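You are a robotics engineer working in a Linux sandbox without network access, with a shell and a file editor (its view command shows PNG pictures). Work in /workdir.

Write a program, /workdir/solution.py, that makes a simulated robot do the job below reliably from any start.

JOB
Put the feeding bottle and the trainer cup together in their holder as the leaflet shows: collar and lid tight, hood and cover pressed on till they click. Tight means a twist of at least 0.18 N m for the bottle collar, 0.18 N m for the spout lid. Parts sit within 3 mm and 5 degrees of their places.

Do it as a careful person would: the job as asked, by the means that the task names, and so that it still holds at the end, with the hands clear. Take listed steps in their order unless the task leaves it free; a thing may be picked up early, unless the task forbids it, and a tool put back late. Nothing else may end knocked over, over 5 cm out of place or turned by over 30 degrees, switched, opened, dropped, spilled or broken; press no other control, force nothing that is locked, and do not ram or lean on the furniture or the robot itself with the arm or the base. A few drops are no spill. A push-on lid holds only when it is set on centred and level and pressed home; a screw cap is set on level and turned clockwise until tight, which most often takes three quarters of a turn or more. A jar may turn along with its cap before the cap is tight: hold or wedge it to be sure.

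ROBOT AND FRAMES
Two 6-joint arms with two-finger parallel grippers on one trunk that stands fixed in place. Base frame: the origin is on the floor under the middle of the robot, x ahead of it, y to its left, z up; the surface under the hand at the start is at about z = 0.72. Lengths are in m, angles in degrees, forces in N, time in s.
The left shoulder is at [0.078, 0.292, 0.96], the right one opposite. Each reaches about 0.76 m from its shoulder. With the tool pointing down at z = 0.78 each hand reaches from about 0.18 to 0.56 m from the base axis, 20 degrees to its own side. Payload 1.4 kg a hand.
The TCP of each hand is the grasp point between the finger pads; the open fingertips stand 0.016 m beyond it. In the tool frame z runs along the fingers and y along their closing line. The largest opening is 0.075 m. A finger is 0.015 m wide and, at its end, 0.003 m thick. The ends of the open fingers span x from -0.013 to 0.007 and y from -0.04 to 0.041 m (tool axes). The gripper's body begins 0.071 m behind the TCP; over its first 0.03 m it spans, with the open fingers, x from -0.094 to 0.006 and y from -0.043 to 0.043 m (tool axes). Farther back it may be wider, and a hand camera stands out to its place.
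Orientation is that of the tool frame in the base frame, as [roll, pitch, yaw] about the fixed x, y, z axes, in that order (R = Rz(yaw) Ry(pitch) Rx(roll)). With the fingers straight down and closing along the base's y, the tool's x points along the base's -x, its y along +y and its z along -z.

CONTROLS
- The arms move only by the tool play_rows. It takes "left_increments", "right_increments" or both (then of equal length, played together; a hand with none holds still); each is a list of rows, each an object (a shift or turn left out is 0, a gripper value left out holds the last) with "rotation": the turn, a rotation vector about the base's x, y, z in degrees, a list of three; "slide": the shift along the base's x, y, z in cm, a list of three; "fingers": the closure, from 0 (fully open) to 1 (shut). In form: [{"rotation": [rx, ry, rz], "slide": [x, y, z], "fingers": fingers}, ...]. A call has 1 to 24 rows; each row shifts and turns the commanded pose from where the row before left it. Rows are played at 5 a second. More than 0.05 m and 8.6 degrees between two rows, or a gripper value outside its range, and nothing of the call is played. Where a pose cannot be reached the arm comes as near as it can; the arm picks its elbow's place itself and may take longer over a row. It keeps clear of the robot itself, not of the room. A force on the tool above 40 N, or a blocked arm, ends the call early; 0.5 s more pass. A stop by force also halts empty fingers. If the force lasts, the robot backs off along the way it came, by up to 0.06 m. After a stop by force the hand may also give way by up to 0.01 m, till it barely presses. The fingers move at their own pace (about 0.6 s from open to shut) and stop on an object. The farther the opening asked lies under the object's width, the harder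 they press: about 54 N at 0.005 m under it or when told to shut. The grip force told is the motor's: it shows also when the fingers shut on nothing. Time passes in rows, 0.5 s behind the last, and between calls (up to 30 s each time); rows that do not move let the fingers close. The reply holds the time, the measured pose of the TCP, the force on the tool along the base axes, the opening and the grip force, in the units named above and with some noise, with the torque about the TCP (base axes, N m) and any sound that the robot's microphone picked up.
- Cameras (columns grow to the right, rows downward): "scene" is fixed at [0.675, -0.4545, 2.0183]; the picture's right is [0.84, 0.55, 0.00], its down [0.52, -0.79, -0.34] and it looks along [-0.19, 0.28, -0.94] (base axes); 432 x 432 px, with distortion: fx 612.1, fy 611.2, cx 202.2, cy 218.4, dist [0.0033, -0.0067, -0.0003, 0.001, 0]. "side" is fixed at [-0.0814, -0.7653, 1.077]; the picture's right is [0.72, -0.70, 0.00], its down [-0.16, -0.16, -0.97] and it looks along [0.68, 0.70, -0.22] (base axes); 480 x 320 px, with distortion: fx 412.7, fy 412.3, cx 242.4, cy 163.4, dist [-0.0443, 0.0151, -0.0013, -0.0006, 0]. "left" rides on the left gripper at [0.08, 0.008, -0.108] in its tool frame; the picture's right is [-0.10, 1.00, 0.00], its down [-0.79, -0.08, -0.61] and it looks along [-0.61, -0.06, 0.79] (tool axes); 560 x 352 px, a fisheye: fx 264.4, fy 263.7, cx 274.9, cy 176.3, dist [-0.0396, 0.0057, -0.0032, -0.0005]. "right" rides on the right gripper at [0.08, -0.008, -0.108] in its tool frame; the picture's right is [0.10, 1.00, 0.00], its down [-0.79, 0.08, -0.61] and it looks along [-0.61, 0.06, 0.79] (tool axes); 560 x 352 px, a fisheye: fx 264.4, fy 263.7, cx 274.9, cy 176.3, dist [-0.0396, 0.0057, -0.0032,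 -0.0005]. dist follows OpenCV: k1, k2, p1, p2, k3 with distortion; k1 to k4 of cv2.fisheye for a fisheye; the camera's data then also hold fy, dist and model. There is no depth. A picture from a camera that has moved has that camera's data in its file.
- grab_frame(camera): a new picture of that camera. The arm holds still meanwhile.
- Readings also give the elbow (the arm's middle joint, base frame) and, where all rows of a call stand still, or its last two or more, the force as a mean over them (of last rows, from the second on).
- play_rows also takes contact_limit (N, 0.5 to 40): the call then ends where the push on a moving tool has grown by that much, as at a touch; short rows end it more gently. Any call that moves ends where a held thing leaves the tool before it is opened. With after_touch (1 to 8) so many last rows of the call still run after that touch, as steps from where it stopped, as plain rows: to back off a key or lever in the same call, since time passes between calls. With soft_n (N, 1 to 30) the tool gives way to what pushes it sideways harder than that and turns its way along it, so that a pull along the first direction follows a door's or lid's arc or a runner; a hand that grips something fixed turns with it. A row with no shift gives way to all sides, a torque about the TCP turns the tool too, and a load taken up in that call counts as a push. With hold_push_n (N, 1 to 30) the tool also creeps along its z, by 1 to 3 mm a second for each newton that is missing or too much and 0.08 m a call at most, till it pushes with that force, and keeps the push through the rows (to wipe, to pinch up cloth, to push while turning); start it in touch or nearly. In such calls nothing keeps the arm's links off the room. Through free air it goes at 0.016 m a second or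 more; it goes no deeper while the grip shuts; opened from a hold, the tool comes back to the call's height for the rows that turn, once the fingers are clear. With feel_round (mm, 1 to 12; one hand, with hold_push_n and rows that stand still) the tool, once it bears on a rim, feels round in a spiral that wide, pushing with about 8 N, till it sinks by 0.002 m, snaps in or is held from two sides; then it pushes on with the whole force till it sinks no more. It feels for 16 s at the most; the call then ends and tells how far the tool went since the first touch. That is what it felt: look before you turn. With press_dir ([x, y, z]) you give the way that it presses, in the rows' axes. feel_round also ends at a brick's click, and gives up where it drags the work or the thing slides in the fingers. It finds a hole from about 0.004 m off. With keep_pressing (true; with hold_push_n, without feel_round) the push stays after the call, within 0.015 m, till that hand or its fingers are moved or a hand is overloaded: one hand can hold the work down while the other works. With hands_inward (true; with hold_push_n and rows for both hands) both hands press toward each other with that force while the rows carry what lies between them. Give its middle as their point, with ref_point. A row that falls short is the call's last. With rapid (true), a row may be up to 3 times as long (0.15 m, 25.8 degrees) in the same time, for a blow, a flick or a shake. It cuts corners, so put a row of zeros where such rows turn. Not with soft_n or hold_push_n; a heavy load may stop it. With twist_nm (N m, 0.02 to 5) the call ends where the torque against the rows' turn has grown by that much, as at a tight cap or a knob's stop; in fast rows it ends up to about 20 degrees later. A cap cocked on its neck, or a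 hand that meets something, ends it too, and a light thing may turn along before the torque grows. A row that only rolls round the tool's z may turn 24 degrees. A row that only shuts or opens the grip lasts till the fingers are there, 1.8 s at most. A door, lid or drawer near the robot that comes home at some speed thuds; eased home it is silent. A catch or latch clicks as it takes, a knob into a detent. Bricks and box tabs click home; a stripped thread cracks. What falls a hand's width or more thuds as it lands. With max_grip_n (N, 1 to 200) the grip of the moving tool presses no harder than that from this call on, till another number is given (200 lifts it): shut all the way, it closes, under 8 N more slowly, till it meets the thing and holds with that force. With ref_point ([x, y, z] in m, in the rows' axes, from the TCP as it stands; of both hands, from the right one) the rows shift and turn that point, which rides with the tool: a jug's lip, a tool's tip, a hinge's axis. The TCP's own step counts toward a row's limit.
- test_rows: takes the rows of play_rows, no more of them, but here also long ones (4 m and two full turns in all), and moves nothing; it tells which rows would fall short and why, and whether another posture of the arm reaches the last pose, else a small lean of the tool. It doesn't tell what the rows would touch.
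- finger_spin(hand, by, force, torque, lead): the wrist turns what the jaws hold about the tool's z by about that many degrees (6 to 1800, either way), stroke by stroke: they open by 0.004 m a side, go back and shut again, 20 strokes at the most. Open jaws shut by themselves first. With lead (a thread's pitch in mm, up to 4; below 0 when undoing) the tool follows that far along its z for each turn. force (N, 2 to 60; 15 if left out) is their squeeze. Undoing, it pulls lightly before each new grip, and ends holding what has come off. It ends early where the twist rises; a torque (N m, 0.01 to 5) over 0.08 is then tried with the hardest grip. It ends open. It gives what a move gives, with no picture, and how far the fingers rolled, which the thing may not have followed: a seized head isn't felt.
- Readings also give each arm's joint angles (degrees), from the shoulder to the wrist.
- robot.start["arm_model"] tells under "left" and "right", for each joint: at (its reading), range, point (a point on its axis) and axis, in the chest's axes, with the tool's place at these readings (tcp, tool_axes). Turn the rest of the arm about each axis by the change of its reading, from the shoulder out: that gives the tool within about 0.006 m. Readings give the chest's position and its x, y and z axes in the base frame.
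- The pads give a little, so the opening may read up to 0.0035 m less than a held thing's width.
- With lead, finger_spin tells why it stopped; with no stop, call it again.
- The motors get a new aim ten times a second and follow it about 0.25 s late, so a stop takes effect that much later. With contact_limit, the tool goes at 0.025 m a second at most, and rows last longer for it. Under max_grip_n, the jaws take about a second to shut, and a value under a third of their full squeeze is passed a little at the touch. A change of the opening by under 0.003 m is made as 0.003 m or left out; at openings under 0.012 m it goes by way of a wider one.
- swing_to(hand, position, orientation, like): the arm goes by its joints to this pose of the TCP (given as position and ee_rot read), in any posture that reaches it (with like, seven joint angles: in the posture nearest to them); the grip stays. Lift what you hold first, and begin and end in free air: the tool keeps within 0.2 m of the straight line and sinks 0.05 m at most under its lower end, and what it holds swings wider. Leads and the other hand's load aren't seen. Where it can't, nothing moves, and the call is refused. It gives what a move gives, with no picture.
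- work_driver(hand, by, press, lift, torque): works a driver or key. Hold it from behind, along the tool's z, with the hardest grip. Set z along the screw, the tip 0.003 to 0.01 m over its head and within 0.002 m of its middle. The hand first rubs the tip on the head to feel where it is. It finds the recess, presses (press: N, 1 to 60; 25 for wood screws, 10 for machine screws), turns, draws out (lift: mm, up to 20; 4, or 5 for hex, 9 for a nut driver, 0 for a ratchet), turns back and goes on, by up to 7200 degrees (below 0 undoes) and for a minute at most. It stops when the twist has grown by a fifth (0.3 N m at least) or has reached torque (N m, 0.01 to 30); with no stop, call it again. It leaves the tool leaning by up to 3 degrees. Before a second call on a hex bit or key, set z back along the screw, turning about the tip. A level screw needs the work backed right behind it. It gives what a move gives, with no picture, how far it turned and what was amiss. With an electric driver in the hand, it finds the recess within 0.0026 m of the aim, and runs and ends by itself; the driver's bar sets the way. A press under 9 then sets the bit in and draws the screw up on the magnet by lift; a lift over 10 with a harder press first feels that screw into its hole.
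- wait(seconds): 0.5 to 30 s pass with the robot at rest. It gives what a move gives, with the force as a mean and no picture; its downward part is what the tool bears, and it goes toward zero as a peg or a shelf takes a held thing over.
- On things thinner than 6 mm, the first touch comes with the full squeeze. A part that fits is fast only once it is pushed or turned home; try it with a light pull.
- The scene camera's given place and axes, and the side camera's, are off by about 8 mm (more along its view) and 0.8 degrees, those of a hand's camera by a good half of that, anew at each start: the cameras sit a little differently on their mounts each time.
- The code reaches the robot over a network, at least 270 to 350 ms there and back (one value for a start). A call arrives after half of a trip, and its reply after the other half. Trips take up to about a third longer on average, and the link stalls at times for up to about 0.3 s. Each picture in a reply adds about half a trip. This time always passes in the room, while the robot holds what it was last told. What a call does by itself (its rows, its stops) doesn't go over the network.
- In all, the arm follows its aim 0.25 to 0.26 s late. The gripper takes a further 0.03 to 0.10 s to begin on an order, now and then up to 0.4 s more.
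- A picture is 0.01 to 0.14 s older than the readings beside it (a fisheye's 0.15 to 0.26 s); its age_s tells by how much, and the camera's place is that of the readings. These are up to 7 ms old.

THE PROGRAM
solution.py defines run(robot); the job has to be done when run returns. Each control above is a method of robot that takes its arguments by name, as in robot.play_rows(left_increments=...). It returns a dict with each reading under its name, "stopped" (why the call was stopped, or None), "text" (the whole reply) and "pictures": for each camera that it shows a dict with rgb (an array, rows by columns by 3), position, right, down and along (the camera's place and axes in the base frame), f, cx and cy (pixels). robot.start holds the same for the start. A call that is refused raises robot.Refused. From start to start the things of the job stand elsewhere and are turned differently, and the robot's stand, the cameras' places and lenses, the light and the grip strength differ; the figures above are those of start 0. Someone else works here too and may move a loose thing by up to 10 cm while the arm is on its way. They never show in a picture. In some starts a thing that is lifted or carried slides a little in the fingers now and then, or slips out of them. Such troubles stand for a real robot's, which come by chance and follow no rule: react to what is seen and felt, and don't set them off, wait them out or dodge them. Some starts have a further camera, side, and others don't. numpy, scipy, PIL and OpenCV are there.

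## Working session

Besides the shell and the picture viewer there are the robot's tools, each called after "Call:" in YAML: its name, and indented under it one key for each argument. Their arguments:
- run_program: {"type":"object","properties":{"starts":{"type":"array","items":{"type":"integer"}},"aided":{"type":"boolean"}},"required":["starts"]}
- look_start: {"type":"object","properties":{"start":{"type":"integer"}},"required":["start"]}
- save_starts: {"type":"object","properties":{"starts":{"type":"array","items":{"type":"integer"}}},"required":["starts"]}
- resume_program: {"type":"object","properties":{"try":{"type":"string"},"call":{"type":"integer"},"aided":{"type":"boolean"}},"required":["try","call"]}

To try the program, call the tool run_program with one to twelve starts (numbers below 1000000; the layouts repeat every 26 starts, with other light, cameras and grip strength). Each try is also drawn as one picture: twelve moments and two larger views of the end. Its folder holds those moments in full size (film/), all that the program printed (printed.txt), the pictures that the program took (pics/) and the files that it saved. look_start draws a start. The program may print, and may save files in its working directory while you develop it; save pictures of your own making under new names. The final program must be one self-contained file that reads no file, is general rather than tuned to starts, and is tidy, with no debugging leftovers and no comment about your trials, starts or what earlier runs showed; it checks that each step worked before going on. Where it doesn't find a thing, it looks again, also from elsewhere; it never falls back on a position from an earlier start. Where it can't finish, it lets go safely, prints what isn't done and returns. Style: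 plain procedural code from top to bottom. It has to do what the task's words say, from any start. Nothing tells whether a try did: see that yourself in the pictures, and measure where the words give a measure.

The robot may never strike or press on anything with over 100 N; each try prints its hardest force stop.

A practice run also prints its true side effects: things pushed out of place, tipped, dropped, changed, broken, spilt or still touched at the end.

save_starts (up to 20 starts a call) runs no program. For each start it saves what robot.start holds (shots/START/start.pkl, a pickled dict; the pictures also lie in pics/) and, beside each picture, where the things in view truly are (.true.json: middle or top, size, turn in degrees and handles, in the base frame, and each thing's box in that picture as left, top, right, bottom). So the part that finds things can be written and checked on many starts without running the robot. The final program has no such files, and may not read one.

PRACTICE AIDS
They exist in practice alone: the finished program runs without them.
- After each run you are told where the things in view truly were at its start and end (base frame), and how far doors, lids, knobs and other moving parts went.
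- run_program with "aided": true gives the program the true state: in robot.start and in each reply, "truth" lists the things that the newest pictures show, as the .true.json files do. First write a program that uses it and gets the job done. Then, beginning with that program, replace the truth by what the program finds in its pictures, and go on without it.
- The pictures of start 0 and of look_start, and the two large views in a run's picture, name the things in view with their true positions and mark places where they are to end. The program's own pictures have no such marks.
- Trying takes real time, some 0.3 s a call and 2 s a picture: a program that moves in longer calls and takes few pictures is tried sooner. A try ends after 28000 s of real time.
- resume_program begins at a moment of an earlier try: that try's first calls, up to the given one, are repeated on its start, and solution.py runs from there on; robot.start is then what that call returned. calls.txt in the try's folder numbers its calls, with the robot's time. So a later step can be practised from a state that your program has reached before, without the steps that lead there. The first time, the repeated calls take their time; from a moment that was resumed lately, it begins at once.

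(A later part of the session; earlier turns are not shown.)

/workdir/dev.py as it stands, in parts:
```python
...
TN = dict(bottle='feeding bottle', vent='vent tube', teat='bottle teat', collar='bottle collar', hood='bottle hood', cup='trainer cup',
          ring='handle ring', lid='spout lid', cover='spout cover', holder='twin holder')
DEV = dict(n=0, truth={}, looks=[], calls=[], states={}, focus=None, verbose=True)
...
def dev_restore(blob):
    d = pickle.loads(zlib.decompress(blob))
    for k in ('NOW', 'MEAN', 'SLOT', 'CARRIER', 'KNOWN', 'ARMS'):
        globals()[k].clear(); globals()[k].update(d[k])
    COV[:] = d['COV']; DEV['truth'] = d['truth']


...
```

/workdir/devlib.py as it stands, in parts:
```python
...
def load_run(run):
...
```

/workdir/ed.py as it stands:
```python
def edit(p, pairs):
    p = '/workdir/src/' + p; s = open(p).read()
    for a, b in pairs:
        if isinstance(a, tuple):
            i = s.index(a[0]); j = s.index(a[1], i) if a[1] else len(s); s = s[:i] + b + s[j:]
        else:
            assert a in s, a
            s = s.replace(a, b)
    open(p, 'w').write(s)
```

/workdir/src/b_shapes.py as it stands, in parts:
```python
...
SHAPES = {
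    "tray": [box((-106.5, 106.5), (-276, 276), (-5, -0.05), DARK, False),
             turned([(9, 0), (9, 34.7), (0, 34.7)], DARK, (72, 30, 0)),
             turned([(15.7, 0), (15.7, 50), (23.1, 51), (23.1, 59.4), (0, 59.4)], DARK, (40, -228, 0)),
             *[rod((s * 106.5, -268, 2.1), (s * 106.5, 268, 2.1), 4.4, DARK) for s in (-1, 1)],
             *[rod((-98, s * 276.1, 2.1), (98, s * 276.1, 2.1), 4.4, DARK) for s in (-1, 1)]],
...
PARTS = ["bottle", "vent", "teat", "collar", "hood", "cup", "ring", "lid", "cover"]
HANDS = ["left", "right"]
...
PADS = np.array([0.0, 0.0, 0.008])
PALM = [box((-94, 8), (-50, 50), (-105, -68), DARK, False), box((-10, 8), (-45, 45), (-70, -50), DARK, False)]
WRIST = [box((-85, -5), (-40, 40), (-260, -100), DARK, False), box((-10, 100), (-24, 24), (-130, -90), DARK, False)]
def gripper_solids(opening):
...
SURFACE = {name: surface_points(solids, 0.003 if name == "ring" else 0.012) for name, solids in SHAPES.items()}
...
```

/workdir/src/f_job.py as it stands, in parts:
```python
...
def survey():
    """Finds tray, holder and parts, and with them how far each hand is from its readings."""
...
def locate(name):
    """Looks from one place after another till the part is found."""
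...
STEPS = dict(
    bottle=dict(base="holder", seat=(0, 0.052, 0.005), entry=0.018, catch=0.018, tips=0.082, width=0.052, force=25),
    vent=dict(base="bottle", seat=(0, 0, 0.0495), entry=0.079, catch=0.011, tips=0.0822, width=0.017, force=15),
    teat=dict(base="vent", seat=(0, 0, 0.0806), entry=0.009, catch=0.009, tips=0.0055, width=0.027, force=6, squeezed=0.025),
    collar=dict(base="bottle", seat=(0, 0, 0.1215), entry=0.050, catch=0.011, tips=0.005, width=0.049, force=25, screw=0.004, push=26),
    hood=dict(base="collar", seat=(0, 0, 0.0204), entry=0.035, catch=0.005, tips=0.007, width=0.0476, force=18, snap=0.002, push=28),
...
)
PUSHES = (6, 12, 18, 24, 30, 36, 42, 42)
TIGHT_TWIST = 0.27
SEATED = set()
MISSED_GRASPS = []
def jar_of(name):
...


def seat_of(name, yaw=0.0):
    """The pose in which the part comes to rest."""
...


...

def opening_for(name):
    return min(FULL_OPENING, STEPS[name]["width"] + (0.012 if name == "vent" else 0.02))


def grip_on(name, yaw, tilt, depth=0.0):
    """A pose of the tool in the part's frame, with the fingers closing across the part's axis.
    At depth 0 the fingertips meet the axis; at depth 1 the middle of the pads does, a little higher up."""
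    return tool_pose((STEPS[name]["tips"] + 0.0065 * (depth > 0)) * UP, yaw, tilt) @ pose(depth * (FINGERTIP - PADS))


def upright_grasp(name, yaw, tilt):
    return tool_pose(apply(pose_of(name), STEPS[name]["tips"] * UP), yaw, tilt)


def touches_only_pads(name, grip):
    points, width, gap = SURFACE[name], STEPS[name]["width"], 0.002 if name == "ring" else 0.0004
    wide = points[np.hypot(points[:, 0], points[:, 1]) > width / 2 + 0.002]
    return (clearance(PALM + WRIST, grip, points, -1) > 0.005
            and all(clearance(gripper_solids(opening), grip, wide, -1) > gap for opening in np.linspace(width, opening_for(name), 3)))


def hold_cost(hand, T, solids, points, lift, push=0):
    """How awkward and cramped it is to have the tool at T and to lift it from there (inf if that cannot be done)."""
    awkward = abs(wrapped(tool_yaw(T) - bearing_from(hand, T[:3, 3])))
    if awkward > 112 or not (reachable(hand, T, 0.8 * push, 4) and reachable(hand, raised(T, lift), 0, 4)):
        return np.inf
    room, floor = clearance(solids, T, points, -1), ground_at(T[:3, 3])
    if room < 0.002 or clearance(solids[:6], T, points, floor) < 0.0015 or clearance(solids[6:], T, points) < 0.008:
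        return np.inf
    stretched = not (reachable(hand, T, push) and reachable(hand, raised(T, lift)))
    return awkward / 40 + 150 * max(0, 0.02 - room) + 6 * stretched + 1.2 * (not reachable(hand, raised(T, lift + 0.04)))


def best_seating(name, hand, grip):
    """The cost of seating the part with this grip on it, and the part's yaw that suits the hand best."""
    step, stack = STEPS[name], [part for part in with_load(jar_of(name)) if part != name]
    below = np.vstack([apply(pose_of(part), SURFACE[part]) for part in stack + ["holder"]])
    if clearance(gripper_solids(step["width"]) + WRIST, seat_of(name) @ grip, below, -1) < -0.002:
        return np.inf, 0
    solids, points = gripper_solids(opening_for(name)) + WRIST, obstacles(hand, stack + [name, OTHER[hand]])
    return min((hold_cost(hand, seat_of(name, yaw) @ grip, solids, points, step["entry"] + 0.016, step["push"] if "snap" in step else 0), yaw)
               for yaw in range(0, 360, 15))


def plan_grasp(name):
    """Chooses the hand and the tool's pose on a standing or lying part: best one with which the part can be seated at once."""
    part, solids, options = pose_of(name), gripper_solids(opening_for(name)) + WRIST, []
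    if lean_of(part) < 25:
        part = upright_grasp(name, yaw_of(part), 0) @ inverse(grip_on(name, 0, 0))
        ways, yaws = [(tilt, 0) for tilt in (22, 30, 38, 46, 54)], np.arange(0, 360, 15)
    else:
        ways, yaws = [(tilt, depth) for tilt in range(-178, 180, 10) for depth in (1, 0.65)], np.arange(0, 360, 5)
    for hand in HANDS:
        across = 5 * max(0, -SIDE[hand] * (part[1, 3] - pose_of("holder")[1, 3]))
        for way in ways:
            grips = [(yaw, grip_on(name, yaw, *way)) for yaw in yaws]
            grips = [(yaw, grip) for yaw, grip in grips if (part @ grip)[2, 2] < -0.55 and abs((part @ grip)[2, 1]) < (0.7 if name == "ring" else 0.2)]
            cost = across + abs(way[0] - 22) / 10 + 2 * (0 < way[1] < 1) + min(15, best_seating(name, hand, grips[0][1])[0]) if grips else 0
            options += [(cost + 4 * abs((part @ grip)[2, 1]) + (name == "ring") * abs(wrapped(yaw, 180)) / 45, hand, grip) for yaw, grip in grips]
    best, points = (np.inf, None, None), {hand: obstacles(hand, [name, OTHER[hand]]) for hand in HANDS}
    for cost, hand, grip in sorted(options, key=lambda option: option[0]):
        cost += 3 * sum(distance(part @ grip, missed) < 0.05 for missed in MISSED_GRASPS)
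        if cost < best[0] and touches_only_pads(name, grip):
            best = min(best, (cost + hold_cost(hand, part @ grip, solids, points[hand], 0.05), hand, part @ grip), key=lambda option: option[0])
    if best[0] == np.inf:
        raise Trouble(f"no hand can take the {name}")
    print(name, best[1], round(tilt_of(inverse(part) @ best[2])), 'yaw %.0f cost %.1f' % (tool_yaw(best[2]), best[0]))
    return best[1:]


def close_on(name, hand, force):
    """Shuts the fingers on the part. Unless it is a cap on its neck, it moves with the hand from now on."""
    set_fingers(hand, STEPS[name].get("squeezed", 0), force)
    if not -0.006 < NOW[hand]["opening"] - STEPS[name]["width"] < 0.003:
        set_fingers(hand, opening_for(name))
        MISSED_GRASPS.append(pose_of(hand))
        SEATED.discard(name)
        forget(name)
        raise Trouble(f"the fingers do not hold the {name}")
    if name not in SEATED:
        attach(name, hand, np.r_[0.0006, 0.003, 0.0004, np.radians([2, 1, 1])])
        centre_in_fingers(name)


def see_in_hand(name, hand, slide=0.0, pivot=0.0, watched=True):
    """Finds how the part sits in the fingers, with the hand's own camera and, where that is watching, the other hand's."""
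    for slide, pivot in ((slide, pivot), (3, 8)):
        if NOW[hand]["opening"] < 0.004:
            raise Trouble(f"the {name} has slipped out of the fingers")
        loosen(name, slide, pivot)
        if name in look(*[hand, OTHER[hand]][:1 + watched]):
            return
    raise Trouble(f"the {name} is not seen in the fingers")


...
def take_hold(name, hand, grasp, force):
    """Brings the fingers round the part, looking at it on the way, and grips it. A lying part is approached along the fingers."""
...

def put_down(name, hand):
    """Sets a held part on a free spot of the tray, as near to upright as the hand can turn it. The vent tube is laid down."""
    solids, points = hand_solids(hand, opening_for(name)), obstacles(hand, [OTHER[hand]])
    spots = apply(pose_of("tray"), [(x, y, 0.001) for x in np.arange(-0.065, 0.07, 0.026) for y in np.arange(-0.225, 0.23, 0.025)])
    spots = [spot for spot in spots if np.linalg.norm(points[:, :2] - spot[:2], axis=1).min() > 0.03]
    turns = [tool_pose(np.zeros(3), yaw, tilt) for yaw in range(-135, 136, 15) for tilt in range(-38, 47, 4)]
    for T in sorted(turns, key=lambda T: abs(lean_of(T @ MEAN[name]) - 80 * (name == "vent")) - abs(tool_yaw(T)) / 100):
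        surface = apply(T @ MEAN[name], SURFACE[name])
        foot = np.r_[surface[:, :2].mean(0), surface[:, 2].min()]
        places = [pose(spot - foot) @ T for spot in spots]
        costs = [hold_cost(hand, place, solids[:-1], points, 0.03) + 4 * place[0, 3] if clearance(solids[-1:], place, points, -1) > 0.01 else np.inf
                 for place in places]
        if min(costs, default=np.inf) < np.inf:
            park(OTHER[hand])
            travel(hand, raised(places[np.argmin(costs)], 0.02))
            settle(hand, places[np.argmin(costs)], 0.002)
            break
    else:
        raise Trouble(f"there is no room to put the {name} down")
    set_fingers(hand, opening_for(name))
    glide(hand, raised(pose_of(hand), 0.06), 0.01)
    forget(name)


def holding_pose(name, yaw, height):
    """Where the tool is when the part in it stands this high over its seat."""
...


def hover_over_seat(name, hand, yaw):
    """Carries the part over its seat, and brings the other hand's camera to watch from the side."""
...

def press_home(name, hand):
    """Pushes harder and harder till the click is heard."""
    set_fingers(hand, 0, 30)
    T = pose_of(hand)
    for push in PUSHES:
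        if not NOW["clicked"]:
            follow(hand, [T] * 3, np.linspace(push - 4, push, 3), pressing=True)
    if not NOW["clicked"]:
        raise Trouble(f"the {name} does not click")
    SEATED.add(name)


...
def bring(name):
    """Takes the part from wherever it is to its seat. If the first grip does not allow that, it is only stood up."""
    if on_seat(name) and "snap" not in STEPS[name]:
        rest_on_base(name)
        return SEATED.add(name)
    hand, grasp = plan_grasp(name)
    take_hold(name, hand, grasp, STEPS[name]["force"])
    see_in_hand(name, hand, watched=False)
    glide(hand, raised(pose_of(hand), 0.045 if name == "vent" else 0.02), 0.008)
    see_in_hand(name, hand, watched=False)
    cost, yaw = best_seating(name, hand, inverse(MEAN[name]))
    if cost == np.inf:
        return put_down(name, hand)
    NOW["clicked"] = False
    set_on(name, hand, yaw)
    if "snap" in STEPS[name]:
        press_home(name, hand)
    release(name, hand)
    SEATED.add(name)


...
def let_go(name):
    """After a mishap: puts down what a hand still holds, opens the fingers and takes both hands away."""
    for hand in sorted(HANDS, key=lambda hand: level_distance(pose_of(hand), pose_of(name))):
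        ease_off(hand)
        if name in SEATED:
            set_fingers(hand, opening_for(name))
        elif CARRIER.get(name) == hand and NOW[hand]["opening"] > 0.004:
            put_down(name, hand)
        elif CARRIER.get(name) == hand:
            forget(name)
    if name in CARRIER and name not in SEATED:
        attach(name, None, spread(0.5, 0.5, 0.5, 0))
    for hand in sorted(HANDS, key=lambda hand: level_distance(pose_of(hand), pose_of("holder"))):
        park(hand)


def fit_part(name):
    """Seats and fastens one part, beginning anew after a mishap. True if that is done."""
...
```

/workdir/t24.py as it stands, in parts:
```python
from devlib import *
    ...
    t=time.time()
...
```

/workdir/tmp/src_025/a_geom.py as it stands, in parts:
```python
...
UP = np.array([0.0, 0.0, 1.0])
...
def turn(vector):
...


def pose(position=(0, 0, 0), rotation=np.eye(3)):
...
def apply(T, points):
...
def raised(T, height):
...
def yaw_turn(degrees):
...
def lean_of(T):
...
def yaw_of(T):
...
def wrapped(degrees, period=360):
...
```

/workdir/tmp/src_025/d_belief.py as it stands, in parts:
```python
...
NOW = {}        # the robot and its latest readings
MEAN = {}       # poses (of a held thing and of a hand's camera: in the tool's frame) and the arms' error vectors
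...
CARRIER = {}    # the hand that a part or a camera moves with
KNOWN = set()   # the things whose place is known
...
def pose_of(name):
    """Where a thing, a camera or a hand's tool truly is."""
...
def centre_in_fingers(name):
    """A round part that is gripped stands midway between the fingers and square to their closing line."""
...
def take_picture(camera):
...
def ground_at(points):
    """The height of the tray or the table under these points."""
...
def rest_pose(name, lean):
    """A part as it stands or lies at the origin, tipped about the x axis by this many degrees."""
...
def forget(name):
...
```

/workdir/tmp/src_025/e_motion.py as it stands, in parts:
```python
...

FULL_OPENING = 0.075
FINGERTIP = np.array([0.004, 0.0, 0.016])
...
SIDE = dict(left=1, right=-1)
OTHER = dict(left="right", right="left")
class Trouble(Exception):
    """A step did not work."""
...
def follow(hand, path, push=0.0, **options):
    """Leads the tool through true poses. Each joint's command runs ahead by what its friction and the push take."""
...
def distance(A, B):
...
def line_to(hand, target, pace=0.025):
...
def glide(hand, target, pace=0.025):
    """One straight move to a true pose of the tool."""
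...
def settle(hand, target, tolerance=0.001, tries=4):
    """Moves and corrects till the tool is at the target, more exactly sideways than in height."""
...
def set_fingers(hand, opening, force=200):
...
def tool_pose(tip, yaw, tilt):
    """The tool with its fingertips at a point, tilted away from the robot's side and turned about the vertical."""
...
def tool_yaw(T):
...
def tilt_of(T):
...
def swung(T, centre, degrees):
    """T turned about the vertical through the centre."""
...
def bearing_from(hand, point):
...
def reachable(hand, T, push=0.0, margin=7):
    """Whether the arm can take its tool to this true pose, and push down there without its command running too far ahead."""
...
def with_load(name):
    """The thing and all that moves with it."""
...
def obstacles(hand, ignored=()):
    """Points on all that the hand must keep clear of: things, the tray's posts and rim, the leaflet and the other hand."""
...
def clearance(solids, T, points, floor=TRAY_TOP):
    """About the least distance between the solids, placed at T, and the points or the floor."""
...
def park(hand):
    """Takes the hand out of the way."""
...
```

```bash
cd /workdir && cat > /tmp/e2.py <<'E'
import sys; sys.path.insert(0,'/workdir')
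from ed import edit
edit('f_job.py', [
('PUSHES = (', '''# A lying ring leaves no room for a grip across it, so it is pinched by its wall: this far from its axis, and this thick.
WALL_RADIUS, WALL_WIDTH = 0.0255, 0.006
PUSHES = ('''),
(('def opening_for(', 'def grip_on('), '''def width_of(name):
    return WALL_WIDTH if NOW.get("by wall") else STEPS[name]["width"]


def opening_for(name):
    return min(FULL_OPENING, width_of(name) + (0.012 if width_of(name) < 0.02 else 0.02))


'''),
(('def touches_only_pads(', 'def hold_cost('), '''def touches_only_pads(name, grip):
    points, gap = SURFACE[name], 0.002 if name == "ring" else 0.0004
    wide = points[np.hypot(points[:, 0], points[:, 1]) > STEPS[name]["width"] / 2 + 0.002]
    return (clearance(PALM + WRIST, grip, points, -1) > 0.005 and clearance(gripper_solids(width_of(name)), grip, wide, -1) > gap
            and clearance(gripper_solids(opening_for(name)), grip, points, -1) > gap)


'''),
(('def best_seating(', 'def close_on('), '''def best_seating(name, hand, grip):
    """The cost of seating the part with this grip on it, and the part's yaw that suits the hand best."""
    step, stack = STEPS[name], [part for part in with_load(jar_of(name)) if part != name]
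    below = np.vstack([apply(pose_of(part), SURFACE[part]) for part in stack + ["holder"]])
    height = step["catch"] + 0.009 if NOW["by wall"] else 0
    if clearance(gripper_solids(width_of(name)) + WRIST, raised(seat_of(name), height) @ grip, below, -1) < -0.002:
        return np.inf, 0
    solids, points = gripper_solids(opening_for(name)) + WRIST, obstacles(hand, stack + [name, OTHER[hand]])
    lift, push = step["entry"] + 0.016 - height, step["push"] if "snap" in step else 0
    return min((hold_cost(hand, raised(seat_of(name, yaw), height) @ grip, solids, points, lift, push), yaw) for yaw in range(0, 360, 15))


def plan_grasp(name):
    """Chooses the hand and the tool's pose on a standing or lying part: best one with which the part can be seated at once."""
    part, options = pose_of(name), []
    NOW["by wall"] = name == "ring" and lean_of(part) >= 25
    if lean_of(part) < 25:
        part = upright_grasp(name, yaw_of(part), 0) @ inverse(grip_on(name, 0, 0))
        ways, yaws = [(tilt, 0, 0) for tilt in (22, 30, 38, 46, 54)], range(0, 360, 15)
    elif NOW["by wall"]:
        ways, yaws = [(tilt, depth, side * WALL_RADIUS) for tilt in range(-26, 63, 8) for depth in (1, 0.65) for side in (-1, 1)], range(0, 360, 6)
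    else:
        ways, yaws = [(tilt, depth, 0) for tilt in range(-178, 180, 10) for depth in (1, 0.65)], range(0, 360, 6)
    for hand in HANDS:
        across = 5 * max(0, -SIDE[hand] * (part[1, 3] - pose_of("holder")[1, 3]))
        for tilt, depth, aside in ways:
            grips = [(yaw, grip_on(name, yaw, tilt, depth) @ pose((0, aside, 0))) for yaw in yaws]
            grips = [(yaw, grip) for yaw, grip in grips if (part @ grip)[2, 2] < -0.5 and abs((part @ grip)[2, 1]) < (0.8 if name == "ring" else 0.2)]
            cost = across + abs(tilt - 22) / 10 + 2 * (0 < depth < 1) + min(15, best_seating(name, hand, grips[0][1])[0]) if grips else 0
            options += [(cost + 4 * abs((part @ grip)[2, 1]) + (name == "ring") * abs(wrapped(yaw, 180)) / 45, hand, grip) for yaw, grip in grips]
    best, solids = (np.inf, None, None), gripper_solids(opening_for(name)) + WRIST
    points = {hand: obstacles(hand, [name, OTHER[hand]]) for hand in HANDS}
    for cost, hand, grip in sorted(options, key=lambda option: option[0]):
        cost += 3 * sum(distance(part @ grip, missed) < 0.05 for missed in MISSED_GRASPS)
        if cost < best[0] and touches_only_pads(name, grip):
            best = min(best, (cost + hold_cost(hand, part @ grip, solids, points[hand], 0.05), hand, part @ grip), key=lambda option: option[0])
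    if best[0] == np.inf:
        raise Trouble(f"no hand can take the {name}")
    print(name, best[1], round(tilt_of(inverse(part) @ best[2])), 'yaw %.0f cost %.1f' % (tool_yaw(best[2]), best[0]))
    return best[1:]


'''),
('if not -0.006 < NOW[hand]["opening"] - STEPS[name]["width"] < 0.003:', 'if not max(EMPTY_OPENING, width_of(name) - 0.006) < NOW[hand]["opening"] < width_of(name) + 0.003:'),
('''        centre_in_fingers(name)
''', '''        if not NOW["by wall"]:
            centre_in_fingers(name)
'''),
('NOW[hand]["opening"] < 0.004:', 'NOW[hand]["opening"] < EMPTY_OPENING:'),
('NOW[hand]["opening"] > 0.004:', 'NOW[hand]["opening"] > EMPTY_OPENING:'),
('def put_down(name, hand):', '''def leave(name, hand):
    """Lets go of a part that may come to rest in any way, so that it has to be found anew."""
    set_fingers(hand, opening_for(name))
    glide(hand, raised(pose_of(hand), 0.06), 0.01)
    forget(name)


def put_down(name, hand):'''),
('''        raise Trouble(f"there is no room to put the {name} down")
    set_fingers(hand, opening_for(name))
    glide(hand, raised(pose_of(hand), 0.06), 0.01)
    forget(name)
''', '''        raise Trouble(f"there is no room to put the {name} down")
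    leave(name, hand)
'''),
('def press_home(', '''def slip_on(name, hand, yaw):
    """The finger inside a pinched ring cannot pass the neck, so the ring is let go well centred just over it."""
    hover_over_seat(name, hand, yaw)
    for height, tolerance in ((0.03, 0.002), (0.012, 0.001), (0.009, 0.0006)):
        settle(hand, holding_pose(name, yaw, STEPS[name]["catch"] + height), tolerance, 5)
        see_in_hand(name, hand)
    leave(name, hand)


def press_home('''),
('''    NOW["clicked"] = False
''', '''    if NOW["by wall"]:
        return slip_on(name, hand, yaw)
    NOW["clicked"] = False
'''),
])
edit('e_motion.py', [('FULL_OPENING = 0.075', 'FULL_OPENING, EMPTY_OPENING = 0.075, 0.001')])
E
python3 /tmp/e2.py; sed -i 's/^def room_of.*/def room_of(name, grip):/; s/width, opening_for(name), 3/width_of(name), opening_for(name), 3/' t24.py; python3 t24.py
cat > t26.py <<'E'
from devlib import *
import io, contextlib
name = sys.argv[2]; lean = float(sys.argv[3])
L = load_run(sys.argv[1]); dev_restore(L['states'][int(sys.argv[4])]); SEATED.update(n for n in PARTS if CARRIER.get(n) in SHAPES)
CARRIER.pop(name, None)
print(pose_of('holder')[:3,3], SEATED)
for xy in eval(sys.argv[5]):
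    out=[]; t=time.time()
    for heading in range(0,360,30):
        p = apply(pose_of('tray'), (*xy, 0)); p[2] = ground_at(p)
        MEAN[name] = pose(p, yaw_turn(heading+90)) @ rest_pose(name, lean)
        f = io.StringIO()
        try:
            with contextlib.redirect_stdout(f): hand, g = plan_grasp(name)
            w = f.getvalue().split(); out.append('%s%s/%s' % (w[1][0], w[2], w[-1]))
        except Trouble: out.append('--')
    print(xy, *['%-10s' % o for o in out], '%.0fs' % (time.time()-t))
E
python3 t26.py 025_start42 ring 63 393 "[(0.02,-0.31),(0.03,-0.15)]"
```

```text
ring right 22 yaw -96 cost 6.5
025_start42 tool z [ 0.78  0.27 -0.57] closing [ 0.6  -0.07  0.79] in ring [ 0.41  0.91 -0.  ] pads [10.37 23.3   2.5 ] room 17.4 (np.float64(0.35256944649899397), 75) 19.6s
ring right 54 yaw -24 cost 8.1
025_start29 tool z [ 0.27  0.58 -0.77] closing [0.32 0.7  0.64] in ring [ 0.74  0.67 -0.  ] pads [18.95 17.06  2.5 ] room 10.9 (np.float64(0.13119549445743955), 75) 20.0s
ring right 46 yaw -23 cost 8.1
025_start40 tool z [ 0.2   0.67 -0.71] closing [0.28 0.65 0.7 ] in ring [0.67 0.74 0.  ] pads [17.06 18.95  2.5 ] room 13.1 (np.float64(0.14602427287524405), 90) 20.5s
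[0.45 0.01 0.73] {'vent', 'cup', 'bottle', 'collar', 'hood', 'teat'}
(0.02, -0.31) --         r54/10.6   r54/11.8   r54/10.4   r38/8.3    r46/9.5    r-10/10.0  r22/7.0    r22/6.2    r22/5.4    r38/6.1    r54/7.1    229s
(0.03, -0.15) --         --         r54/16.8   --         --         r54/10.4   r-10/11.7  r-10/10.5  r38/9.8    r54/13.5   r54/10.6   r54/12.2   265s
```

```bash
cd /workdir && cat > /tmp/e3.py <<'E'
import sys; sys.path.insert(0,'/workdir')
from ed import edit
edit('f_job.py', [
('WALL_RADIUS, WALL_WIDTH = 0.0255, 0.006', 'WALL_RADIUS, WALL_WIDTH = 0.0255, 0.007'),
(('def grip_on(', 'def upright_grasp('), '''def grips_on(name, standing):
    """Poses of the tool in the part's frame, each with its cost. They may all be swung about the part's axis."""
    tips = STEPS[name]["tips"] * UP
    if standing:
        return [((tilt - 22) / 10, tool_pose(tips, 0, tilt)) for tilt in (22, 30, 38, 46, 54)]
    places, tilts = [pose(tips + 0.0065 * UP)], range(-178, 180, 10)
    if NOW["by wall"]:
        places = [places[0] @ pose((0, WALL_RADIUS, 0), turn(np.radians([roll, 0, 0])) @ yaw_turn(flip)) for roll in (0, -90) for flip in (0, 180)]
        tilts = range(-26, 55, 8)
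    return [(abs(tilt - 22) / 20 + 6 * (1 - depth), place @ tool_pose(np.zeros(3), 0, tilt) @ pose(depth * (FINGERTIP - PADS)))
            for place in places for tilt in tilts for depth in (1, 0.65)]


'''),
(('def plan_grasp(', 'def close_on('), '''def plan_grasp(name):
    """Chooses the hand and the tool's pose on a standing or lying part: best one with which the part can be seated at once."""
    part, standing = pose_of(name), lean_of(pose_of(name)) < 25
    NOW["by wall"] = name == "ring" and not standing
    if standing:
        part = pose(apply(part, STEPS[name]["tips"] * UP) - STEPS[name]["tips"] * UP, yaw_turn(yaw_of(part)))
    options = []
    for hand, (way, (cost, grip)), yaw in product(HANDS, enumerate(grips_on(name, standing)), range(0, 360, 15 if standing else 6)):
        grasp = part @ swung(grip, np.zeros(3), yaw)
        if grasp[2, 2] < -0.5 and abs(grasp[2, 1]) < (0.8 if name == "ring" else 0.2):
            cost += 4 * abs(grasp[2, 1]) + (name == "ring") * abs(wrapped(yaw, 180)) / 45
            cost += 5 * max(0, -SIDE[hand] * (part[1, 3] - pose_of("holder")[1, 3]))
            options.append((cost + 3 * sum(distance(grasp, missed) < 0.05 for missed in MISSED_GRASPS), hand, way, grasp))
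    best, seating = (np.inf, None, None), {}
    solids, points = gripper_solids(opening_for(name)) + WRIST, {hand: obstacles(hand, [name, OTHER[hand]]) for hand in HANDS}
    for cost, hand, way, grasp in sorted(options, key=lambda option: option[0]):
        if cost + seating.get((hand, way), 0) < best[0]:
            cost += hold_cost(hand, grasp, solids, points[hand], 0.05)
            if cost < best[0] and touches_only_pads(name, inverse(part) @ grasp):
                if (hand, way) not in seating:
                    seating[hand, way] = min(15, best_seating(name, hand, inverse(part) @ grasp)[0])
                best = min(best, (cost + seating[hand, way], hand, grasp), key=lambda option: option[0])
    if best[0] == np.inf:
        raise Trouble(f"no hand can take the {name}")
    print(name, best[1], round(tilt_of(inverse(part) @ best[2])), 'yaw %.0f cost %.1f' % (tool_yaw(best[2]), best[0]))
    return best[1:]


'''),
('''key=lambda T: abs(lean_of(T @ MEAN[name]) - 80 * (name == "vent")) - abs(tool_yaw(T)) / 100):''', '''key=lambda T: abs(lean_of(T @ MEAN[name]) - 80 * (name == "vent")) + 20 * (T @ MEAN[name])[0, 2]):'''),
('''as near to upright as the hand can turn it. The vent tube is laid down."""''', '''as near to upright as the hand can turn it, else with its top to the robot.
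    The vent tube is laid down."""'''),
])
E
python3 /tmp/e3.py; head -30 src/a_geom.py; sed -n '/^def hold_cost/,/^def best_seating/p' src/f_job.py
```

```text
import numpy as np
import cv2
from numpy.linalg import inv as inverse
from scipy.ndimage import gaussian_filter1d, maximum_filter
from scipy.spatial import ConvexHull
from scipy.spatial.transform import Rotation

UP = np.array([0.0, 0.0, 1.0])


# ---------------------------------------------------------------- poses (4 x 4 matrices)

def unit(v):
    return v / (np.linalg.norm(v, axis=-1, keepdims=True) + 1e-12)


def turn(vector):
    return Rotation.from_rotvec(vector).as_matrix()


def pose(position=(0, 0, 0), rotation=np.eye(3)):
    T = np.eye(4)
    T[:3, :3], T[:3, 3] = rotation, position
    return T


def apply(T, points):
    return np.asarray(points) @ T[:3, :3].T + T[:3, 3]


def hold_cost(hand, T, solids, points, lift, push=0):
    """How awkward and cramped it is to have the tool at T and to lift it from there (inf if that cannot be done)."""
    awkward = abs(wrapped(tool_yaw(T) - bearing_from(hand, T[:3, 3])))
    if awkward > 112 or not (reachable(hand, T, 0.8 * push, 4) and reachable(hand, raised(T, lift), 0, 4)):
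        return np.inf
    room, floor = clearance(solids, T, points, -1), ground_at(T[:3, 3])
    if room < 0.002 or clearance(solids[:6], T, points, floor) < 0.0015 or clearance(solids[6:], T, points) < 0.008:
        return np.inf
    stretched = not (reachable(hand, T, push) and reachable(hand, raised(T, lift)))
    return awkward / 40 + 150 * max(0, 0.02 - room) + 6 * stretched + 1.2 * (not reachable(hand, raised(T, lift + 0.04)))


def best_seating(name, hand, grip):
```

```bash
cd /workdir && cat > /tmp/e4.py <<'E'
import sys; sys.path.insert(0,'/workdir')
from ed import edit
edit('a_geom.py', [('import numpy as np\n', 'from itertools import product\n\nimport numpy as np\n')])
edit('f_job.py', [
(('    awkward = abs(wrapped(tool_yaw(T) - bearing_from', '    stretched = '), '''    awkward = abs(wrapped(tool_yaw(T) - bearing_from(hand, T[:3, 3])))
    if awkward > 112 or clearance(solids[:6], T, points, ground_at(T[:3, 3])) < 0.0015 or clearance(solids[6:], T, points) < 0.008:
        return np.inf
    room = clearance(solids, T, points, -1)
    if room < 0.002 or not (reachable(hand, T, 0.8 * push, 4) and reachable(hand, raised(T, lift), 0, 4)):
        return np.inf
'''),
])
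E
python3 /tmp/e4.py; python3 t24.py;  python3 t26.py 025_start42 ring 63 393 "[(0.02,-0.31),(0.03,-0.15)]"
```

```text
ring right 22 yaw -96 cost 6.4
025_start42 tool z [ 0.78  0.27 -0.57] closing [ 0.6  -0.07  0.79] in ring [ 0.41  0.91 -0.  ] pads [10.37 23.3   2.5 ] room 17.4 (np.float64(0.35256944649899397), 75) 6.5s
ring right 54 yaw -14 cost 6.5
025_start29 tool z [ 0.31  0.7  -0.65] closing [0.15 0.63 0.76] in ring [0.59 0.81 0.  ] pads [14.99 20.63  2.5 ] room 16.2 (np.float64(0.17357203290134252), 75) 6.9s
ring right 26 yaw 37 cost 3.3
025_start40 tool z [ 0.59 -0.06 -0.8 ] closing [-0.53  0.71 -0.45] in ring [-0.  0. -1.] pads [-0.  25.5  2.5] room 30.4 (np.float64(0.6945175575424145), 60) 1.3s
[0.45 0.01 0.73] {'cup', 'hood', 'bottle', 'collar', 'vent', 'teat'}
(0.02, -0.31) r42/4.6    r54/6.5    r54/10.5   r54/8.8    r38/7.6    r46/8.3    r-10/8.1   r22/7.0    r37/5.5    r36/2.7    r20/3.6    r17/4.2    69s
(0.03, -0.15) r42/4.1    r8/4.8     l36/4.8    r0/17.7    r-11/18.4  r54/8.9    r-10/10.3  r-10/8.9   r38/9.0    r33/6.5    r46/4.9    r17/4.7    75s
```

```bash
cd /workdir && cat > /tmp/e5.py <<'E'
import sys; sys.path.insert(0,'/workdir')
from ed import edit
edit('f_job.py', [
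('    if clearance(gripper_solids(width_of(name)) + WRIST, raised(seat_of(name), height) @ grip, below, -1) < -0.002:', '    if abs(grip[2, 1]) > 0.5 or clearance(gripper_solids(width_of(name)) + WRIST, raised(seat_of(name), height) @ grip, below, -1) < -0.002:'),
])
E
python3 /tmp/e5.py; python3 t24.py; cat > s4.py <<'E'
def script():
    SEATED.update(n for n in PARTS if CARRIER.get(n) in SHAPES)
    print('SEATED', SEATED, 'KNOWN', KNOWN)
    for n in PARTS:
        if n in SEATED: continue
        ok = fit_part(n); print('FIT', n, ok)
        if not ok or n == 'ring': break
    DEV['verbose'] = False
    for hand in HANDS: park(hand)
E
python3 build.py dev s4.py 025_start42 393
```

```text
ring right 22 yaw -96 cost 6.4
025_start42 tool z [ 0.78  0.27 -0.57] closing [ 0.6  -0.07  0.79] in ring [ 0.41  0.91 -0.  ] pads [10.37 23.3   2.5 ] room 17.4 (np.float64(0.35256944649899397), 75) 6.4s
ring right 54 yaw -14 cost 6.5
025_start29 tool z [ 0.31  0.7  -0.65] closing [0.15 0.63 0.76] in ring [0.59 0.81 0.  ] pads [14.99 20.63  2.5 ] room 16.2 (np.float64(0.17357203290134252), 75) 5.3s
ring right 54 yaw -18 cost 6.0
025_start40 tool z [ 0.35  0.67 -0.65] closing [0.2  0.63 0.75] in ring [0.59 0.81 0.  ] pads [14.99 20.63  2.5 ] room 16.2 (np.float64(0.08197661671839569), 75) 4.2s
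```

Call:
resume_program:
  try: "025_start42"
  call: 393
  aided: true

```text
start 42: the program ran to its end; ended at 741 s after 43 calls; force stops 0; side effects: none; picture: runs/028_start42/film.png
truly, at the start (base frame, m): feeding bottle middle [0.534, 0.168, 0.789], turned -90.0 degrees; vent tube middle [0.554, 0.05, 0.77], turned -90.0 degrees; bottle teat middle [0.432, 0.165, 0.746], turned -90.0 degrees; trainer cup middle [0.538, -0.115, 0.77], turned -90.0 degrees; handle ring middle [0.521, -0.272, 0.746], turned 126.0 degrees; bottle collar middle [0.432, 0.248, 0.737], turned -90.0 degrees; bottle hood middle [0.534, 0.252, 0.747], turned -90.0 degrees; spout lid middle [0.432, -0.128, 0.749], turned -90.0 degrees; spout cover middle [0.414, -0.215, 0.742], turned -90.0 degrees; screwdriver middle [0.58, -0.469, 0.731], turned 84.0 degrees; right pink door pivot pin middle [0.408, 0.699, 0.866], slid to -0.0 (shut 0.0, open 0.008); cabinet top panel middle [0.234, -0.815, 0.74], turned -94.0 degrees; screwdriver middle [0.618, 0.451, 0.733], turned 42.0 degrees; loose right pink cabinet door middle [0.592, 0.727, 0.855], turned 132.0 degrees
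truly, at the end (base frame, m): feeding bottle middle [0.451, 0.071, 0.794], turned 12.0 degrees; vent tube middle [0.451, 0.072, 0.825], turned 38.0 degrees; bottle teat middle [0.451, 0.072, 0.882], turned -19.0 degrees; trainer cup middle [0.451, -0.032, 0.775], turned -91.0 degrees; handle ring middle [0.451, -0.032, 0.777], turned -106.0 degrees; bottle collar middle [0.451, 0.071, 0.859], turned 151.0 degrees; bottle hood middle [0.451, 0.071, 0.888], turned -74.0 degrees; spout lid middle [0.432, -0.128, 0.749], turned -90.0 degrees; spout cover middle [0.414, -0.215, 0.742], turned -90.0 degrees; screwdriver middle [0.58, -0.469, 0.731], turned 84.0 degrees; screwdriver middle [0.618, 0.451, 0.733], turned 42.0 degrees; leaflet middle [0.715, -0.21, 0.853], turned -90.0 degrees; drying tray middle [0.482, 0.02, 0.752], turned -90.0 degrees; twin holder middle [0.452, 0.02, 0.736], turned -90.0 degrees; loose right pink cabinet door middle [0.592, 0.727, 0.855], turned 132.0 degrees
truly, parts that move: right pink door pivot pin slides from 0 (shut) to 8 (open) mm: -0 at the start, -0 to -0 on the way, -0 at the end; left orange cabinet door turns from 0 (shut) to 150 (open) degrees: 0 at the start, 0 to 0 on the way, 0 at the end; right orange cabinet door turns from 0 (shut) to 150 (open) degrees: 0 at the start, 0 to 0 on the way, 0 at the end; right orange door handle screw turns from 0 (shut) to 720 (open) degrees: 0 at the start, 0 to 0 on the way, 0 at the end
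```

```bash
cd /workdir && grep -hv "^ *$" runs/028_*/printed.txt | sed -E 's/\| \??cup true.*//' | cut -c1-190 | head -120
```

```text
SEATED {'hood', 'vent', 'cup', 'collar', 'bottle', 'teat'} KNOWN {'tray', 'hood', 'holder', 'ring', 'cover', 'cup', 'vent', 'lid', 'collar', 'bottle', 'teat'}
== #393 locate ring
== #393 bring ring
ring right 22 yaw -96 cost 6.4
== #393 take_hold ring right 20
  #394 t664 r 19x cmd[-24.1 -11.  -58.7] rot[ 67.8  -1.9 -96.5] mv[-19.9 -13.4 -50.3] F[ 0.8  1.6 -0.1] Tz0.00 op18.8 g0   
  #395 t666 r 3x cmd[0. 0. 0.] rot[-0. -0.  0.] mv[-0.2  0.2 -0.2] F[ 0.3 -0.4  1.9] Tz-0.04 op18.8 g0 {'max_grip_n': 200}  
 #396 fit r ring true[  52.  -305.    31.5] yaw131.0 tilt63 err[0.8 0.8 1.2] lean63.0 
  #397 t669 r 8x cmd[ 42.2   9.3 -22.7] rot[-1.  -0.6  0.1] mv[ 36.4   9.2 -23.3] F[-2.4  1.3  4. ] Tz-0.05 op18.8 g0   
 #398 fit r ring true[  52.  -305.    31.5] yaw131.0 tilt63 err[1.1 0.9 0.8] lean63.0 
  #399 t671 r 2x cmd[ 5.7  4.4 -4.8] rot[-0.1  0.1  0.3] mv[ 5.5  5.3 -4.2] F[-2.  -0.7  1.6] Tz0.05 op18.8 g0   
 #400 fit r ring true[  52.  -305.    31.5] yaw131.0 tilt63 err[1.2 1.  0.5] lean63.2 
  #401 t674 r 3x cmd[0. 0. 0.] rot[-0. -0.  0.] mv[ 2.4 -0.4  0.6] F[-1.3  0.8  1.2] Tz0.00 op4.9 g21 {'max_grip_n': 20}  
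 #402 fit r ?cup true[ -1. -52.   5.] yaw-92.0 tilt0 err[1.1 0.7 0.2] lean0.2 | 
NOTE slide ring 1 0.87 0.88 [-1.9  2.6  3.6  0.1  0.   0.8]
 #402 fit r ring true[  56.  -305.    32.5] yaw131.0 tilt63 err[1.4 0.3 0.2] lean63.3 | 
  #403 t677 r 3x cmd[-0.4  0.1 26.9] rot[-0.1 -0.2 -0. ] mv[ 1.  -0.6 20.7] F[ 1.3  0.2 -2.2] Tz-0.01 op5.0 g19   
 #404 fit r ?cup true[ -1. -52.   5.] yaw-92.0 tilt0 err[1.1 0.7 0.2] lean0.2 | 
 #404 fit r ring true[  56.  -305.    53.5] yaw131.0 tilt63 err[ 2.   0.4 -0.2] lean62.9 | 
  #405 t681 r 5x cmd[  6.6  -2.  127.5] rot[-0.3 -0.9 -0.1] mv[  2.5  -2.1 123.9] F[ 0.1  0.1 -0.8] Tz0.00 op5.0 g19   
  #406 t686 r 23x cmd[-81.4 280.6  -9.6] rot[-65.  -10.1 119. ] mv[-78.7 279.9  -0.6] F[-3.2 -3.6 -2.1] Tz0.01 op5.0 g19   
  #407 t687 r 1x cmd[ -2.1  -0.6 -26.7] rot[ 0.   0.1 -0.8] mv[  0.    1.2 -20.3] F[ 0.1 -0.3  1.1] Tz0.02 op4.9 g18   
  #408 t691 l 15x cmd[ -14.5 -344.8  -97.9] rot[-16.4 -23.2  14.6] mv[ -13.3 -346.4  -94.5] F[0.  0.6 0.9] Tz-0.09 op75.0 g0   
 #410 fit rl cup true[ -1. -52.   5.] yaw-92.0 tilt0 err[1.2 0.6 0.2] lean0.2 | 
 #410 fit rl ring true[ -1.  -53.  153.5] yaw-105.0 tilt0 err[0.9 0.8 0.5] lean0.2 | 
  #411 t696 r 5x cmd[ -0.5  -0.  -29. ] rot[ 0.2 -0.2 -0.2] mv[  0.    0.5 -30. ] F[4.  1.9 0.7] Tz0.03 op4.9 g19   
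 #413 fit rl cup true[ -1. -52.   5.] yaw-92.0 tilt0 err[1.2 0.6 0.1] lean0.2 | 
 #413 fit rl ring true[ -2.  -53.  122.5] yaw-105.0 tilt0 err[1.5 0.3 0.5] lean0.3 | 
  #414 t699 r 3x cmd[  0.1   0.9 -16.6] rot[-0.1 -0.2  0.1] mv[  0.    0.2 -16.3] F[ 0.6 -0.3  0.2] Tz0.04 op4.9 g18   
  #415 t700 r 1x cmd[3.3 2.4 4.1] rot[ 0.2 -0.5  0. ] mv[ 0.   0.1 -1.9] F[-3.  -2.6 -0.2] Tz0.02 op4.9 g18   
  #416 t701 r 1x cmd[0.4 0.4 8.2] rot[ 0.7 -1.1 -0. ] mv[0.5 0.  0.6] F[ 1.8  1.8 -0.6] Tz0.04 op4.9 g18   
 #418 fit rl cup true[ -1. -52.   5.] yaw-92.0 tilt0 err[1.4 0.5 0.1] lean0.2 | 
 #418 fit rl ring true[ -1.  -53.  105.5] yaw-105.0 tilt0 err[1.5 0.9 0.3] lean0.4 | 
  #419 t704 r 1x cmd[-0.7 -0.2 -2. ] rot[ 0.  -0.3 -0. ] mv[ 0.2  1.2 -1. ] F[-0.7 -1.3 -0.3] Tz0.04 op4.9 g19   
  #420 t705 r 1x cmd[ 0.4 -0.7 -4.7] rot[-0.6  0.8 -0. ] mv[-0.8 -1.   0.9] F[-1.6 -0.8 -0.5] Tz0.04 op4.9 g18   
  #421 t706 r 1x cmd[-0.3  0.5 -6.2] rot[-0.1  0.1 -0. ] mv[ 1.9  1.4 -0.7] F[-1.1 -2.3  1. ] Tz0.01 op4.9 g19   
  #422 t707 r 1x cmd[-3.7 -2.6 -1.4] rot[-0.7  0.9 -0.1] mv[-0.9 -1.1 -1. ] F[2.3 0.6 0.4] Tz0.05 op4.9 g18   
 #424 fit rl cup true[ -1. -52.   5.] yaw-92.0 tilt0 err[1.5 0.5 0.1] lean0.3 | 
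 #424 fit rl ring true[  0.  -52.  104.5] yaw-106.0 tilt0 err[1.2 0.2 0.3] lean0.2 | 
  #425 t711 r 3x cmd[0. 0. 0.] rot[0. 0. 0.] mv[-0.3 -0.1 -0.4] F[-0.5 -1.2 -0.5] Tz-0.01 op18.9 g0 {'max_grip_n': 200}  
  #426 t713 r 6x cmd[ 3.7  2.6 74.7] rot[ 1.2 -1.7  0. ] mv[ 0.2  0.1 57.8] F[-0.9 -0.9 -2.1] Tz0.03 op18.9 g0   
== #426 locate ring
  #427 t714 l 2x cmd[ 3.3 -2.9 47.7] rot[-0.9 -0.7 -0.1] mv[ 1.3 -0.3 38.9] F[ 0.6  0.7 -2.2] Tz-0.02 op75.0 g0   
  #428 t718 l 15x cmd[ 10.4 348.9  53.5] rot[ 17.9  22.9 -14.3] mv[ 10.5 347.6  54.6] F[ 1.2  0.1 -0.8] Tz0.03 op75.0 g0   
  #429 t721 r 9x cmd[-39.9 -74.5  44. ] rot[ -7.7   7.3 -51.5] mv[-37.9 -68.8  51.5] F[3.3 1.5 1.2] Tz0.07 op74.5 g0   
 #430 fit r cup true[ -1. -52.   5.] yaw-91.0 tilt0 err[1.6 0.4 0.1] lean0.3 | 
 #430 fit r ring true[ -1.  -52.   72.5] yaw-106.0 tilt0 err[0.8 0.6 0.5] lean0.2 
== #430 examine ring
  #431 t727 r 4x cmd[ 48.1  59.6 -55.2] rot[ 0.3 -5.2  3.7] mv[ 45.2  52.3 -49.6] F[1.9 0.1 0.5] Tz-0.03 op74.5 g0   
 #432 fit r cup true[ -1. -52.   5.] yaw-91.0 tilt0 err[1.6 0.5 0.1] lean0.3 | 
NOTE examine ring [(np.float64(0.83), 0), (np.float64(0.82), 0), (np.float64(0.82), 0), (np.float64(0.65), 2)]
  #433 t735 r 11x cmd[  3.8 -14.8  -0.9] rot[ 5.8  2.1 60.8] mv[  5.5 -10.4  -1. ] F[0.  0.2 0.1] Tz-0.05 op74.5 g0   
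 #434 fit r cup true[ -1. -52.   5.] yaw-91.0 tilt0 err[1.5 0.5 0.2] lean0.3 | 
NOTE examine ring [(np.float64(1.82), 0), (np.float64(1.82), 0), (np.float64(1.81), 0), (np.float64(1.63), 1)]
== #434 bring ring
FIT ring True
```

```bash
cd /workdir && cat > /tmp/e6.py <<'E'
import sys; sys.path.insert(0,'/workdir')
from ed import edit
edit('f_job.py', [('return WALL_WIDTH if NOW.get("by wall") else', 'return WALL_WIDTH if name == "ring" and NOW.get("by wall") else')])
E
python3 /tmp/e6.py; cat > s6.py <<'E'
def dropped(name, rng):
    hand, grasp = plan_grasp(name)
    take_hold(name, hand, grasp, STEPS[name]["force"])
    h = rng.uniform(0.04, 0.12)
    glide(hand, raised(pose_of(hand), h), 0.015)
    a = rng.uniform(0, 360)
    follow(hand, line_to(hand, pose(yaw_turn(a) @ (0.04, 0, 0.02)) @ pose_of(hand), 0.012), opening=opening_for(name))
    forget(name)
    for k in HANDS: park(k)
    take_picture('scene'); t = DEV['truth'][TN[name]]
    print('DROP', name, '%.0f' % (1000 * h), t['centre'], t.get('tilt'), t['n'] == DEV['n'])
def script():
    rng = np.random.default_rng(int(abs(NOW['reply']['left_position'][0] * 1e4 + NOW['reply']['right_position'][1] * 3e4)))
    survey(); skip = []
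    for n in PARTS:
        if n in skip: continue
        DEV['focus'] = n
        try:
            if locate(n): dropped(n, rng)
        except Trouble as e:
            print('drop failed', e); let_go(n)
        ok = fit_part(n); print('FIT', n, ok)
        if not ok: skip += PARTS[:5] if n in PARTS[:5] else PARTS
    for hand in HANDS: park(hand)
E
python3 build.py dev s6.py
```

```text
(no output)
```

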